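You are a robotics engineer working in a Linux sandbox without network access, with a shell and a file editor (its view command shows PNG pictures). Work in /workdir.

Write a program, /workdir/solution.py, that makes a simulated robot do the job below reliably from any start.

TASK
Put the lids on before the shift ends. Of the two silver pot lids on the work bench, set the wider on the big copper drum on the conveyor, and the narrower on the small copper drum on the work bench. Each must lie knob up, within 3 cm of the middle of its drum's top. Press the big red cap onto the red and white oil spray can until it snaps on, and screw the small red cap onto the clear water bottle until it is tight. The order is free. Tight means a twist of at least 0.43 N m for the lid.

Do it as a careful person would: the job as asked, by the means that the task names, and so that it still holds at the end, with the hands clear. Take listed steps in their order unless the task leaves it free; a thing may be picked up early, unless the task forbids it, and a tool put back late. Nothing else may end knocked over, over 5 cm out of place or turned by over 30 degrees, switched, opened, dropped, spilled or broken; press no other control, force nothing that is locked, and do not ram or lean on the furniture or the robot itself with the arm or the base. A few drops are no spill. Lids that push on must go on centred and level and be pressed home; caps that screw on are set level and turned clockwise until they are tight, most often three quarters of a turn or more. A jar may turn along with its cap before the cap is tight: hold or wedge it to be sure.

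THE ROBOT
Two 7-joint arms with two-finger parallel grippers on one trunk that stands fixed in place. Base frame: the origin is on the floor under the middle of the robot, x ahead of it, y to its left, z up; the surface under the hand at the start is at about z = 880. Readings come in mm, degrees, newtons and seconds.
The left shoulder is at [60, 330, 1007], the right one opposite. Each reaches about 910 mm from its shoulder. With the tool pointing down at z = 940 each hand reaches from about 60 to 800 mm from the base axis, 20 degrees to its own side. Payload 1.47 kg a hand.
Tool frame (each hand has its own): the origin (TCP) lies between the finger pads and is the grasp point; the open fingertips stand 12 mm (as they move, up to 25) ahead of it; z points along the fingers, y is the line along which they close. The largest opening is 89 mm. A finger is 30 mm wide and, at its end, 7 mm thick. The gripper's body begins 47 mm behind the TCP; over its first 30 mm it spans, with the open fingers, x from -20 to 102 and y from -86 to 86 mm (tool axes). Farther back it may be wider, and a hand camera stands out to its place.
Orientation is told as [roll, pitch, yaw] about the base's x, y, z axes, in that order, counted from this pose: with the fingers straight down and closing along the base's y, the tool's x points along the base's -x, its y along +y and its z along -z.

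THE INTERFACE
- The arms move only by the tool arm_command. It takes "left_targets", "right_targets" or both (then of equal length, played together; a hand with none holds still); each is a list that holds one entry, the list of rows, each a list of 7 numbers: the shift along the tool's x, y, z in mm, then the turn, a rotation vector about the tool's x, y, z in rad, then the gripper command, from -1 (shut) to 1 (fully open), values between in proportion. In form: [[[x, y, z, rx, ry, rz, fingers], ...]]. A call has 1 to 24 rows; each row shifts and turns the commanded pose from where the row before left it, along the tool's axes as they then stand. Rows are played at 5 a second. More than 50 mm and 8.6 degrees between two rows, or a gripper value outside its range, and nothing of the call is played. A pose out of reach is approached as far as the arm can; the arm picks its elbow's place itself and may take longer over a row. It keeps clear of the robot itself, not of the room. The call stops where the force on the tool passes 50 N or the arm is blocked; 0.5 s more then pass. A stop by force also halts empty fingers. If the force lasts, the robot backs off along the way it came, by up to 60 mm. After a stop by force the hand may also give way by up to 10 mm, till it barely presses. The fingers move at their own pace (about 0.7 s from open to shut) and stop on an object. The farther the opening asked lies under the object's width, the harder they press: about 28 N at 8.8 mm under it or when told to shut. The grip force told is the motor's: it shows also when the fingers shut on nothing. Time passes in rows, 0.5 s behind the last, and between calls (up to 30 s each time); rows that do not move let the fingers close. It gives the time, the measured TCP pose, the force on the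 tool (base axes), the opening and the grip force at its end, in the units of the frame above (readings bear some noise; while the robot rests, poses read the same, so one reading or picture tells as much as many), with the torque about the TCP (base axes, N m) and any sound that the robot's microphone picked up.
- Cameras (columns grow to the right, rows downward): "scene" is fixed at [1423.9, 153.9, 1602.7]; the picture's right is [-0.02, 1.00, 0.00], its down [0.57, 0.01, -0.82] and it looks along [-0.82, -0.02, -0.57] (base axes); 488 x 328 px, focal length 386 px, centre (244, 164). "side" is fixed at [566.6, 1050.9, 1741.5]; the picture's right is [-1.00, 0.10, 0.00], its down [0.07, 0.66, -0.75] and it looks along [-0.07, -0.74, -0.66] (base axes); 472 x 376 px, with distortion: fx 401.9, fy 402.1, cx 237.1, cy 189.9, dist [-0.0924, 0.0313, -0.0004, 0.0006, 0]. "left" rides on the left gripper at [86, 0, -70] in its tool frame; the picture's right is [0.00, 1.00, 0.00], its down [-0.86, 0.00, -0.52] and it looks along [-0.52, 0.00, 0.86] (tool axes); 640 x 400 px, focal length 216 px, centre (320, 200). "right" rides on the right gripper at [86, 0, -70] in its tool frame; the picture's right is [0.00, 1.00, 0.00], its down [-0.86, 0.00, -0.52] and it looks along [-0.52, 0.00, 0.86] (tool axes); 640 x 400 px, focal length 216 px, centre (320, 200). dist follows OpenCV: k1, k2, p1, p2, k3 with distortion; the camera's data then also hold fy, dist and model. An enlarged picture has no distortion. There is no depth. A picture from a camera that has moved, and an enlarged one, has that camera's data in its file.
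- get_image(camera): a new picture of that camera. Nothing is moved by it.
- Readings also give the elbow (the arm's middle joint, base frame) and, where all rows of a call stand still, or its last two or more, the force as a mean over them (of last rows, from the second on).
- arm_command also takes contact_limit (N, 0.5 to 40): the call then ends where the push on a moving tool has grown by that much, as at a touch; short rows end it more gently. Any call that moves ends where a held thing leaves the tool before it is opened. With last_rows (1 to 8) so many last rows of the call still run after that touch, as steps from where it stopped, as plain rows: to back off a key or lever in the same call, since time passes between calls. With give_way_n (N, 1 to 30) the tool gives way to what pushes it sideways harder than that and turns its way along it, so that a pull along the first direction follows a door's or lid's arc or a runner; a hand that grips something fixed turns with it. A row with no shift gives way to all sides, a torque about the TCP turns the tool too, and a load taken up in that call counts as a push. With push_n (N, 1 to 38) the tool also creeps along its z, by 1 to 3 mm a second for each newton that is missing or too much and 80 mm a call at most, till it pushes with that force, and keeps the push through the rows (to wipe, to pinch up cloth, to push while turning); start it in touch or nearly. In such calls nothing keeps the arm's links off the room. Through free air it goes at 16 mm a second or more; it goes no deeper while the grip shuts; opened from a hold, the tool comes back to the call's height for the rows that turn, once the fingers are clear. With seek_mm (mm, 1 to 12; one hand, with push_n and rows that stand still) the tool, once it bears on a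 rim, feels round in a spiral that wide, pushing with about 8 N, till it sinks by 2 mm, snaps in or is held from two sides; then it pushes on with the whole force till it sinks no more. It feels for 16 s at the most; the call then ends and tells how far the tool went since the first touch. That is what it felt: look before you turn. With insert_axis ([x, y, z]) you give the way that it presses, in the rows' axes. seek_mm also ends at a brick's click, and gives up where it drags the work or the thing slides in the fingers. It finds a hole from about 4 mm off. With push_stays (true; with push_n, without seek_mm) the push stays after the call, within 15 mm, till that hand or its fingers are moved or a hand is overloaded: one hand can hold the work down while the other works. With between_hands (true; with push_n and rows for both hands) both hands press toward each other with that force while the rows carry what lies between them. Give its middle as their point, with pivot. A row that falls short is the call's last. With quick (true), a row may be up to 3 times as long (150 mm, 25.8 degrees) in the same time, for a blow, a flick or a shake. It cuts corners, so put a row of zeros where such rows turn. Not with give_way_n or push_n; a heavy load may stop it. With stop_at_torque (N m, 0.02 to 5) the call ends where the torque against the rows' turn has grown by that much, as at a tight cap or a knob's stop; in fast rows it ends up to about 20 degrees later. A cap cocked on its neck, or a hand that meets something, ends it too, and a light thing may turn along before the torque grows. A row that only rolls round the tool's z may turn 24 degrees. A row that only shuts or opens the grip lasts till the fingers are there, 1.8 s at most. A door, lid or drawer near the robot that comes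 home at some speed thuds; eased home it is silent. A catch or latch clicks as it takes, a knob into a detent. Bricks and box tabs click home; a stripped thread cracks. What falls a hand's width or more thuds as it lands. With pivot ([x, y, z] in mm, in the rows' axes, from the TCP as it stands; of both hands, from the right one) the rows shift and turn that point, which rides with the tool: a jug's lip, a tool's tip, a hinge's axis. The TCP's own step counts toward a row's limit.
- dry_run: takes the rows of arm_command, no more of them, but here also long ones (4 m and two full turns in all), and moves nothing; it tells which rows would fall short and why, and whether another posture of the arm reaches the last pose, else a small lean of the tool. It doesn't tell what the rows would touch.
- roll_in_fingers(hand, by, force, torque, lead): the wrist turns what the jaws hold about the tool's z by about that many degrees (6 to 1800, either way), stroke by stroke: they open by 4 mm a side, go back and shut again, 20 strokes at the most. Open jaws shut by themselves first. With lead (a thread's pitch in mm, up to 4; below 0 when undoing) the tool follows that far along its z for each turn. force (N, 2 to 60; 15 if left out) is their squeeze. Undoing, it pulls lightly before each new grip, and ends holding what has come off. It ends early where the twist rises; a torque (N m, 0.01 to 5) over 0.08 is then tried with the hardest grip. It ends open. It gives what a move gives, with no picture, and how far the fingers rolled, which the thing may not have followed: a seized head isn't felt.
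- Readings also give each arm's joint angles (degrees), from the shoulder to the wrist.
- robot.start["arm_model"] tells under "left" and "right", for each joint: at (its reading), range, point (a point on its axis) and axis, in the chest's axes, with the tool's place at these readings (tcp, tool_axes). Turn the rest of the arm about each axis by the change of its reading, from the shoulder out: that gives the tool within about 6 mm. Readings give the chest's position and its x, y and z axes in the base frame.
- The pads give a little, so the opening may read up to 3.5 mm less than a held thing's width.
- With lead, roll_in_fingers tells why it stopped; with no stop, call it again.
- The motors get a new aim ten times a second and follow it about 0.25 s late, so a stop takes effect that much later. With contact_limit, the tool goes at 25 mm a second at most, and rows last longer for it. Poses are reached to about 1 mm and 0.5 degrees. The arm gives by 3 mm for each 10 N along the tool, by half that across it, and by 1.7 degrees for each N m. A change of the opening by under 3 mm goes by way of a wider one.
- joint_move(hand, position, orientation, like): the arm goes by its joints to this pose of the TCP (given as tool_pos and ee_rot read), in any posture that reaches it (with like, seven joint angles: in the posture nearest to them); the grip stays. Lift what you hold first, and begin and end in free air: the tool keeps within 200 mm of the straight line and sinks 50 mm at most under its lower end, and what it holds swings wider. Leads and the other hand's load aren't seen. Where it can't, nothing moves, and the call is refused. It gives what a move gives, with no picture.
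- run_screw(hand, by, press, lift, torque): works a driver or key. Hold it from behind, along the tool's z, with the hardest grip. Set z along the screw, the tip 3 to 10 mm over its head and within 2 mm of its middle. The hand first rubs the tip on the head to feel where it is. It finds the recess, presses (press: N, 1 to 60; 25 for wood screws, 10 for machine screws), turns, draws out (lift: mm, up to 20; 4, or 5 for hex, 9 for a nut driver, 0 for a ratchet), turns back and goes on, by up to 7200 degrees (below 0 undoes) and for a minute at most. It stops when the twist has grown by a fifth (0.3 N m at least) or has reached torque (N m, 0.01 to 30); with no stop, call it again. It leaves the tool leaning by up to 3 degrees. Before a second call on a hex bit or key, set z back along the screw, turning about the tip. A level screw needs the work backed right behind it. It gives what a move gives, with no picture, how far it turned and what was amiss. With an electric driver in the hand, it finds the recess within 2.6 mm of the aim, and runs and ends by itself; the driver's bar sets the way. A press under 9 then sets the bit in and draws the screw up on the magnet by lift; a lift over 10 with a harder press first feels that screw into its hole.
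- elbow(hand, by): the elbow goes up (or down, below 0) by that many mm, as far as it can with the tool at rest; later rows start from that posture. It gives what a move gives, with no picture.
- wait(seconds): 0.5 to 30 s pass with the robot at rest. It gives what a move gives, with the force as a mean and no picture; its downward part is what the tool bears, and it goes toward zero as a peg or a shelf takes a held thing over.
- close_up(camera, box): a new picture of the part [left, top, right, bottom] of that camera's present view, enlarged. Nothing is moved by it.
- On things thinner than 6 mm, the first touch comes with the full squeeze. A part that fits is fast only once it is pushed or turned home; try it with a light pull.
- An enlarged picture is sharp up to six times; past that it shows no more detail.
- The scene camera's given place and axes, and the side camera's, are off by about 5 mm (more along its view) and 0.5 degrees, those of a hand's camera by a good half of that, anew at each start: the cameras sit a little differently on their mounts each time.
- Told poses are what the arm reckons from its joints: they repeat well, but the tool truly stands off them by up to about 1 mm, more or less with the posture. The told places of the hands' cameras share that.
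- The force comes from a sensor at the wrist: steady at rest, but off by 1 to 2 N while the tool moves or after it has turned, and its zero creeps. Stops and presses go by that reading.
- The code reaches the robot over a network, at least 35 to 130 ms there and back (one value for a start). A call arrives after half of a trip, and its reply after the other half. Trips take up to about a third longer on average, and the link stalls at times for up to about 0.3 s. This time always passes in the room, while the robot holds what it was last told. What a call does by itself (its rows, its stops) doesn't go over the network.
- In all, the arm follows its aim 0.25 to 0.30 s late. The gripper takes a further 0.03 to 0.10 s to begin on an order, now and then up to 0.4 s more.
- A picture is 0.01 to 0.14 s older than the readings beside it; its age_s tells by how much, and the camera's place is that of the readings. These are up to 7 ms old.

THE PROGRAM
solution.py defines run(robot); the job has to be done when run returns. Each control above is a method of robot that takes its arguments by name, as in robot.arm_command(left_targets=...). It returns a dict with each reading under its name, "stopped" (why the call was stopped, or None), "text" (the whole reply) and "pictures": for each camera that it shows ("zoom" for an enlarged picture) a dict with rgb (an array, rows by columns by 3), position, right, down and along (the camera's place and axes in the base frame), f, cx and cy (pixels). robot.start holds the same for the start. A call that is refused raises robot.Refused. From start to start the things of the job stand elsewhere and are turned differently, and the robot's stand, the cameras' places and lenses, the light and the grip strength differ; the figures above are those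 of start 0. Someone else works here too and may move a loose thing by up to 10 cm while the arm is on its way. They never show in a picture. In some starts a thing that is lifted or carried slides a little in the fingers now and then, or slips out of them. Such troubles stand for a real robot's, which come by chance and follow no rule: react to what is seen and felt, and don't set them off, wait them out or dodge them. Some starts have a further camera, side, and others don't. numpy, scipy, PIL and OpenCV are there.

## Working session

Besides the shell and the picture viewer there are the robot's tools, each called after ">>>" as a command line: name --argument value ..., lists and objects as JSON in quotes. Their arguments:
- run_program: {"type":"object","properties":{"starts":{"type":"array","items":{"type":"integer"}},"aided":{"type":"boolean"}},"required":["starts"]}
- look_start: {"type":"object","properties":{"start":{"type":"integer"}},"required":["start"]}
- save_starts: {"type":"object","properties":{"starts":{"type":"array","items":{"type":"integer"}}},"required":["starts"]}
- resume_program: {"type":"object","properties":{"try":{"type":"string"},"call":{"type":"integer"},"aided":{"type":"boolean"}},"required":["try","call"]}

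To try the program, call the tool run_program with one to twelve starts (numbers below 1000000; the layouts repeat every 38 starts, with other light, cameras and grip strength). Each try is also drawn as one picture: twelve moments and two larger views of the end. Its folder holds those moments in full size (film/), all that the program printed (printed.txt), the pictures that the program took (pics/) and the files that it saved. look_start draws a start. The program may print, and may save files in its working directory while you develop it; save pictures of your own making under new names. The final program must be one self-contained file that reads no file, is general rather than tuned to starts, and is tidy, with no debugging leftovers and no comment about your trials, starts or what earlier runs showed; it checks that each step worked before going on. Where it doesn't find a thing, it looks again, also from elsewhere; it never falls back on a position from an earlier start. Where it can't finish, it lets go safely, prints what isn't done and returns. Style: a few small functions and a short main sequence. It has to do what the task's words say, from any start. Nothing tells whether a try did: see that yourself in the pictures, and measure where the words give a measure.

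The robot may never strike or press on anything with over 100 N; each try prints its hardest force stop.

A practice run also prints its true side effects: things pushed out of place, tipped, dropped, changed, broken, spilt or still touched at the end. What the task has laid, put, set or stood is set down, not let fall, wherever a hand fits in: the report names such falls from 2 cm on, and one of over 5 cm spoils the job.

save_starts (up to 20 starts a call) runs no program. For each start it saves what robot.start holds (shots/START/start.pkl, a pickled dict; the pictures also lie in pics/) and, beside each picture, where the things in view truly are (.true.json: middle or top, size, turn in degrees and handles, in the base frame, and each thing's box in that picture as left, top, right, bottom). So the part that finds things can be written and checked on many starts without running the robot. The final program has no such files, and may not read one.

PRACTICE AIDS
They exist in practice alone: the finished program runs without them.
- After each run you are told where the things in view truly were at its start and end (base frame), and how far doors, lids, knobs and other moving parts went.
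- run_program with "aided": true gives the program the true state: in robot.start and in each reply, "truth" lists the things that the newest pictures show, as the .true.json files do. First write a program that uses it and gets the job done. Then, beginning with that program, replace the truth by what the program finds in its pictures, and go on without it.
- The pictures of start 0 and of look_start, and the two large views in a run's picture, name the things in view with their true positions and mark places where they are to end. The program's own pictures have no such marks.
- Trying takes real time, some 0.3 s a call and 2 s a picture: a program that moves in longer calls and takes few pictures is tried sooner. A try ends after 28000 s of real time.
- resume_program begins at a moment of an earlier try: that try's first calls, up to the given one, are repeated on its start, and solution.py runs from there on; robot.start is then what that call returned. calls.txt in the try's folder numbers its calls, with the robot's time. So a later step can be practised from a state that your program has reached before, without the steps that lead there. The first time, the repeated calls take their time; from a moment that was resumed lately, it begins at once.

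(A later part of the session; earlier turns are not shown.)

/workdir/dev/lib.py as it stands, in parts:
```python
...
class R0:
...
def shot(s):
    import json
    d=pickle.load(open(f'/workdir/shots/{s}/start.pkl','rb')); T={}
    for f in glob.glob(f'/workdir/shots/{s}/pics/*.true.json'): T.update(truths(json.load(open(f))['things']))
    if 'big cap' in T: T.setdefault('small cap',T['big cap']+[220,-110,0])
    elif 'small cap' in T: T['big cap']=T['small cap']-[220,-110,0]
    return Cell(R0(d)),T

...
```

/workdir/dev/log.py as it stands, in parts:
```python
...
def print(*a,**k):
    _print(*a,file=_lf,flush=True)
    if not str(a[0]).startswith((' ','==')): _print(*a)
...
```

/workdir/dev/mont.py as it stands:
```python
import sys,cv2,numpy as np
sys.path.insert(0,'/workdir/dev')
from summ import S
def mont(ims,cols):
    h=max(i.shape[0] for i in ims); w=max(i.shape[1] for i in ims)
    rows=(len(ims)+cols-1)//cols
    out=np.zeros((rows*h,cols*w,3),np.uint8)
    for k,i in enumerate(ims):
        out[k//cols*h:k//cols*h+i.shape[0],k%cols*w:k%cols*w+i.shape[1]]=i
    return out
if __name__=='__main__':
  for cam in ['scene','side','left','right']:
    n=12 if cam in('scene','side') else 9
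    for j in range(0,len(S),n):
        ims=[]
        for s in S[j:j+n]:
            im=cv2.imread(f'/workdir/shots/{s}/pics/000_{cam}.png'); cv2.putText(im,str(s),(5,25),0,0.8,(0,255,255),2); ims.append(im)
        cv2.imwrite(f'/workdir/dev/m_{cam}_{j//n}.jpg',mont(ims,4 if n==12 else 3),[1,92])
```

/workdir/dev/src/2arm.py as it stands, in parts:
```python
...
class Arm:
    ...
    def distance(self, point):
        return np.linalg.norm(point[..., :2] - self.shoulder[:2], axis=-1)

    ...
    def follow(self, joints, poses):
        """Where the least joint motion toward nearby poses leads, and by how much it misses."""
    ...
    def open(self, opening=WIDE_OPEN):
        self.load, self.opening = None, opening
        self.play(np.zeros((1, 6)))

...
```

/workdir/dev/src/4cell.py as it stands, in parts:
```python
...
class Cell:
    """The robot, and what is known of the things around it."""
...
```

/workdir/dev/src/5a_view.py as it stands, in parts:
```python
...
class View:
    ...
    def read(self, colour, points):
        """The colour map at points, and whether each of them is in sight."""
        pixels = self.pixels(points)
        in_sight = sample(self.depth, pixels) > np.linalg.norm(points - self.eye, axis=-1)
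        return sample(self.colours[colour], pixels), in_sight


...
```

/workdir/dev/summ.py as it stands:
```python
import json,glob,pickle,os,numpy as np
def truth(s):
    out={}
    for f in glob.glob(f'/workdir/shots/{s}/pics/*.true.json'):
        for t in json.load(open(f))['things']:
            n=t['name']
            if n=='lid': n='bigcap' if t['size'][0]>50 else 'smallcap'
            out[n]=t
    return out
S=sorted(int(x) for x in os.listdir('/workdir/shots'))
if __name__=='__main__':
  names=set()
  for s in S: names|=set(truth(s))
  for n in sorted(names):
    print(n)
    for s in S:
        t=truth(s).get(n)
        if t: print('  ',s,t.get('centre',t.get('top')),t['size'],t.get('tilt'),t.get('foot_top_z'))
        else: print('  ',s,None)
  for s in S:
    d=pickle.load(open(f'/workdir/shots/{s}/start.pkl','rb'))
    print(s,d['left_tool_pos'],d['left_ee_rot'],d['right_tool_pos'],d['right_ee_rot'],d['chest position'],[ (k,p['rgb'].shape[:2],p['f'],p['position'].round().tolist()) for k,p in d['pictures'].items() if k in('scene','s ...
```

```bash
cd /workdir/dev && python3 - <<'E'
p='lib.py'; s=open(p).read()
s=s.replace("""    if 'big cap' in T: T.setdefault('small cap',T['big cap']+[220,-110,0])
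    elif 'small cap' in T: T['big cap']=T['small cap']-[220,-110,0]
    return Cell(R0(d)),T""","""    if s==1: T['big cap']=np.array([380,-20,880.])
    if 'big cap' in T: T.setdefault('small cap',T['big cap']+[220,-110,0])
    elif 'small cap' in T: T['big cap']=T['small cap']-[220,-110,0]
    return Cell(R0(d)),T""")
open(p,'w').write(s)
E
time timeout 570 python3 mock.py all - 0
```

```text
0/0 ok  246s cpu11 p100 [13, 2, 0, 0] (-9, 'left spray can t48') REACH left [ 884.    9. 1099.  -21.   30.] 
1/0 ok  243s cpu9 p100 [3, 6, 0, 0]   
2/0 ok  252s cpu10 p100 [3, 11, 0, 0] (7, 'left spray can t49')  
3/0 ok  249s cpu10 p100 [15, 3, 0, 0]   
4/0 ok  260s cpu11 p100 [13, 6, 0, 0] (-10, 'right bottle t98')  
6/0 BAD 228s cpu13 p78 [5, 373, 0, 0] (-31, 'right spray can t227') REACH right [ 919. -123. 1099.   14.   30.] REACH right [ 880. -132. 1163.   14.   30.] {'there is no clear way.': 25, 'Not done: lay the narrow lid on the small drum.': 1}
7/0 ok  497s cpu38 p184 [1, 4, 1, 0]  >tle >can >can >tle >can >tle >tle >can >can 
8/0 ok  382s cpu19 p148 [8, 8, 2, 1]  >tle >can >tle >can >tle 
9/0 ok  250s cpu8 p100 [4, 4, 0, 0]   
10/0 ok  255s cpu9 p100 [12, 2, 0, 0]   
11/0 ok  320s cpu14 p120 [12, 2, 1, 0] (6, 'left spray can t49') >tle >tle 
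12/0 ok  301s cpu11 p120 [5, 7, 0, 1]  >can >can 
13/0 ok  262s cpu8 p106 [13, 5, 0, 0] (5, 'right spray can t50')  
14/0 ok  365s cpu22 p134 [2, 3, 0, 2]  >tle >can >can {'there is no clear way to the bottle.': 1}
15/0 ok  296s cpu14 p120 [7, 3, 1, 0]  >tle >tle 
16/0 ok  250s cpu9 p100 [2, 8, 0, 0]   
17/0 ok  364s cpu16 p140 [4, 8, 1, 1] (8, 'left bottle t51') >tle >can >can >tle 
18/0 ok  363s cpu21 p148 [4, 9, 1, 1]  >tle >can >tle >can >tle 
19/0 ok  303s cpu14 p120 [15, 3, 0, 1]  >can REACH left [ 904.   66. 1099.  -17.   30.] >can 
20/0 ok  246s cpu9 p100 [4, 3, 0, 0]   
21/0 ok  252s cpu9 p100 [6, 7, 0, 0]   
22/0 ok  292s cpu13 p106 [8, 7, 0, 0]   {'there is no free spot for the bottle.': 1}
23/0 BAD 134s cpu6 p54 [341, 309, 85, 0]  >tle {'== relocate bottle': 1, 'CRASH py", line 40, in run': 1, '    pending(cell)[name](cell)': 1, '    ~~~~~~~~~~~~~~~~~~~^^^^^^': 1, '  File "/workdir/dev/src/6steps.py", line 248, in close_bottle': 1, '    screw_cap(hold_bottle(cell), bottle)': 1, '              ~~~~~~~~~~~^^^^^^': 1, '  File "/workdir/dev/src/6steps.py", line 212, in hold_bottle': 1, '    arm, poses = approach(holders(cell, bottle.foot), bottle, bottle.grip.pitches, options)': 1, '                 ~~~~~~~~^^^^^^^^^^^^^^^^^^^^^^^^^^^^^^^^^^^^^^^^^^^^^^^^^^^^^^^^^^^^^^^^^^': 1, '  File "/workdir/dev/src/6steps.py", line 39, in approach': 1, '    cell = arms[0].cell': 1, '           ~~~~^^^': 1, 'IndexError: list index out of range': 1, '': 1}
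24/0 ok  290s cpu14 p120 [9, 2, 2, 0] (5, 'right spray can t48') >tle >tle 
25/0 ok  250s cpu10 p100 [2, 9, 0, 0]   
26/0 ok  252s cpu9 p100 [12, 7, 0, 0]   
28/0 ok  254s cpu9 p100 [4, 3, 0, 0]   
29/0 BAD 245s cpu13 p86 [5, 284, 0, 128] (7, 'left spray can t52') >can REACH left [ 925.  156. 1103.  -11.   30.] REACH left [ 887.  163. 1163.  -11.   30.] {'there is no clear way.': 25, 'Not done: lay the narrow lid on the small drum.': 1, 'Not done: put back what was moved aside.': 1}
30/0 ok  247s cpu8 p100 [5, 2, 0, 0] (2, 'right spray can t48')  
31/0 ok  245s cpu8 p100 [2, 4, 0, 0]   
32/0 ok  254s cpu8 p100 [4, 4, 0, 0] (0, 'left spray can t48') REACH right [ 910.  -86. 1099.   16.   30.] 
33/0 ok  249s cpu8 p102 [7, 6, 0, 0] (-9, 'right spray can t48') REACH left [ 908.   79. 1099.  -16.   30.] 
34/0 ok  247s cpu8 p100 [15, 2, 0, 0]  REACH left [ 919.  118. 1099.  -14.   30.] 
35/0 ok  264s cpu8 p108 [8, 6, 0, 0]  REACH right [ 920. -135. 1103.   13.   30.] 
36/0 ok  252s cpu8 p100 [4, 4, 0, 0]   
37/0 ok  260s cpu9 p100 [4, 5, 0, 0] (7, 'left spray can t50')  
real	3m33.919s
user	6m31.884s
sys	0m25.605s
```

```bash
cd /workdir/dev && cat > t21.py <<'E'
from lib import *
from summ import S
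c,T=shot(0); a=c.arms[0]
for pitch in (38,30,26,22,18,14):
    o=[]
    for z in (1060,1079,1099,1124,1190):
        q=np.array([[0,-13,-13,76,-3,117,81.]]); p=a.ready.copy()
        for _ in range(4): q,m=a.follow(q,p[None])
        g=np.array([700,330,z,0,pitch])
        for t in np.linspace(0,1,40): q,m=a.follow(q,(p+t*(g-p))[None])
        while m<1: g[0]+=1; q0=q; q,m=a.follow(q,g[None])
        o.append(int(a.distance(g)))
    print(pitch,o,q0.round())
D=[]
for n in [s for s in S if s<38]:
    c,T=shot(n); D.append((n,*[int(a.distance(T['big drum'])) for a in c.arms],*[int(a.distance(T['wide lid'])) for a in c.arms]))
print(D)
E
OMP_NUM_THREADS=1 python3 t21.py
```

```text
38 [875, 870, 865, 857, 830] [[ 2. 55. -9. 23. 10. 50. -2.]]
30 [640, 888, 640, 878, 856] [[  2.  59. -11.  21.  12.  40.  -3.]]
26 [800, 640, 640, 640, 866] [[  2.  61. -12.  21.  13.  34.  -3.]]
22 [815, 808, 802, 640, 640] [[   7.   59.  -47.   27. -119.  -36.  158.]]
18 [830, 824, 816, 806, 640] [[   2.   56.  -18.   24. -155.  -30.  170.]]
14 [844, 838, 831, 822, 640] [[  -0.   57.    2.   23. -183.  -24.  181.]]
[(0, 896, 899, 542, 748), (1, 877, 994, 625, 704), (2, 998, 886, 657, 616), (3, 1007, 894, 677, 641), (4, 1061, 897, 698, 629), (6, 972, 881, 612, 638), (7, 981, 881, 560, 539), (8, 918, 838, 564, 592), (9, 868, 1024, 652, 732), (10, 894, 870, 502, 637), (11, 958, 895, 602, 635), (12, 966, 874, 575, 671), (13, 987, 866, 587, 592), (14, 928, 879, 639, 620), (15, 932, 852, 594, 582), (16, 846, 926, 591, 602), (17, 1003, 875, 696, 540), (18, 932, 872, 585, 562), (19, 896, 939, 534, 674), (20, 941, 846, 581, 600), (21, 1014, 833, 668, 609), (22, 892, 1000, 512, 688), (23, 1030, 853, 757, 562), (24, 1005, 892, 690, 601), (25, 855, 980, 605, 690), (26, 862, 1046, 577, 834), (28, 993, 880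, 605, 676), (29, 887, 996, 660, 620), (30, 958, 854, 629, 607), (31, 940, 877, 534, 551), (32, 947, 885, 600, 609), (33, 888, 946, 598, 651), (34, 898, 981, 573, 874), (35, 985, 889, 646, 676), (36, 882, 932, 568, 659), (37, 869, 925, 438, 692)]
```

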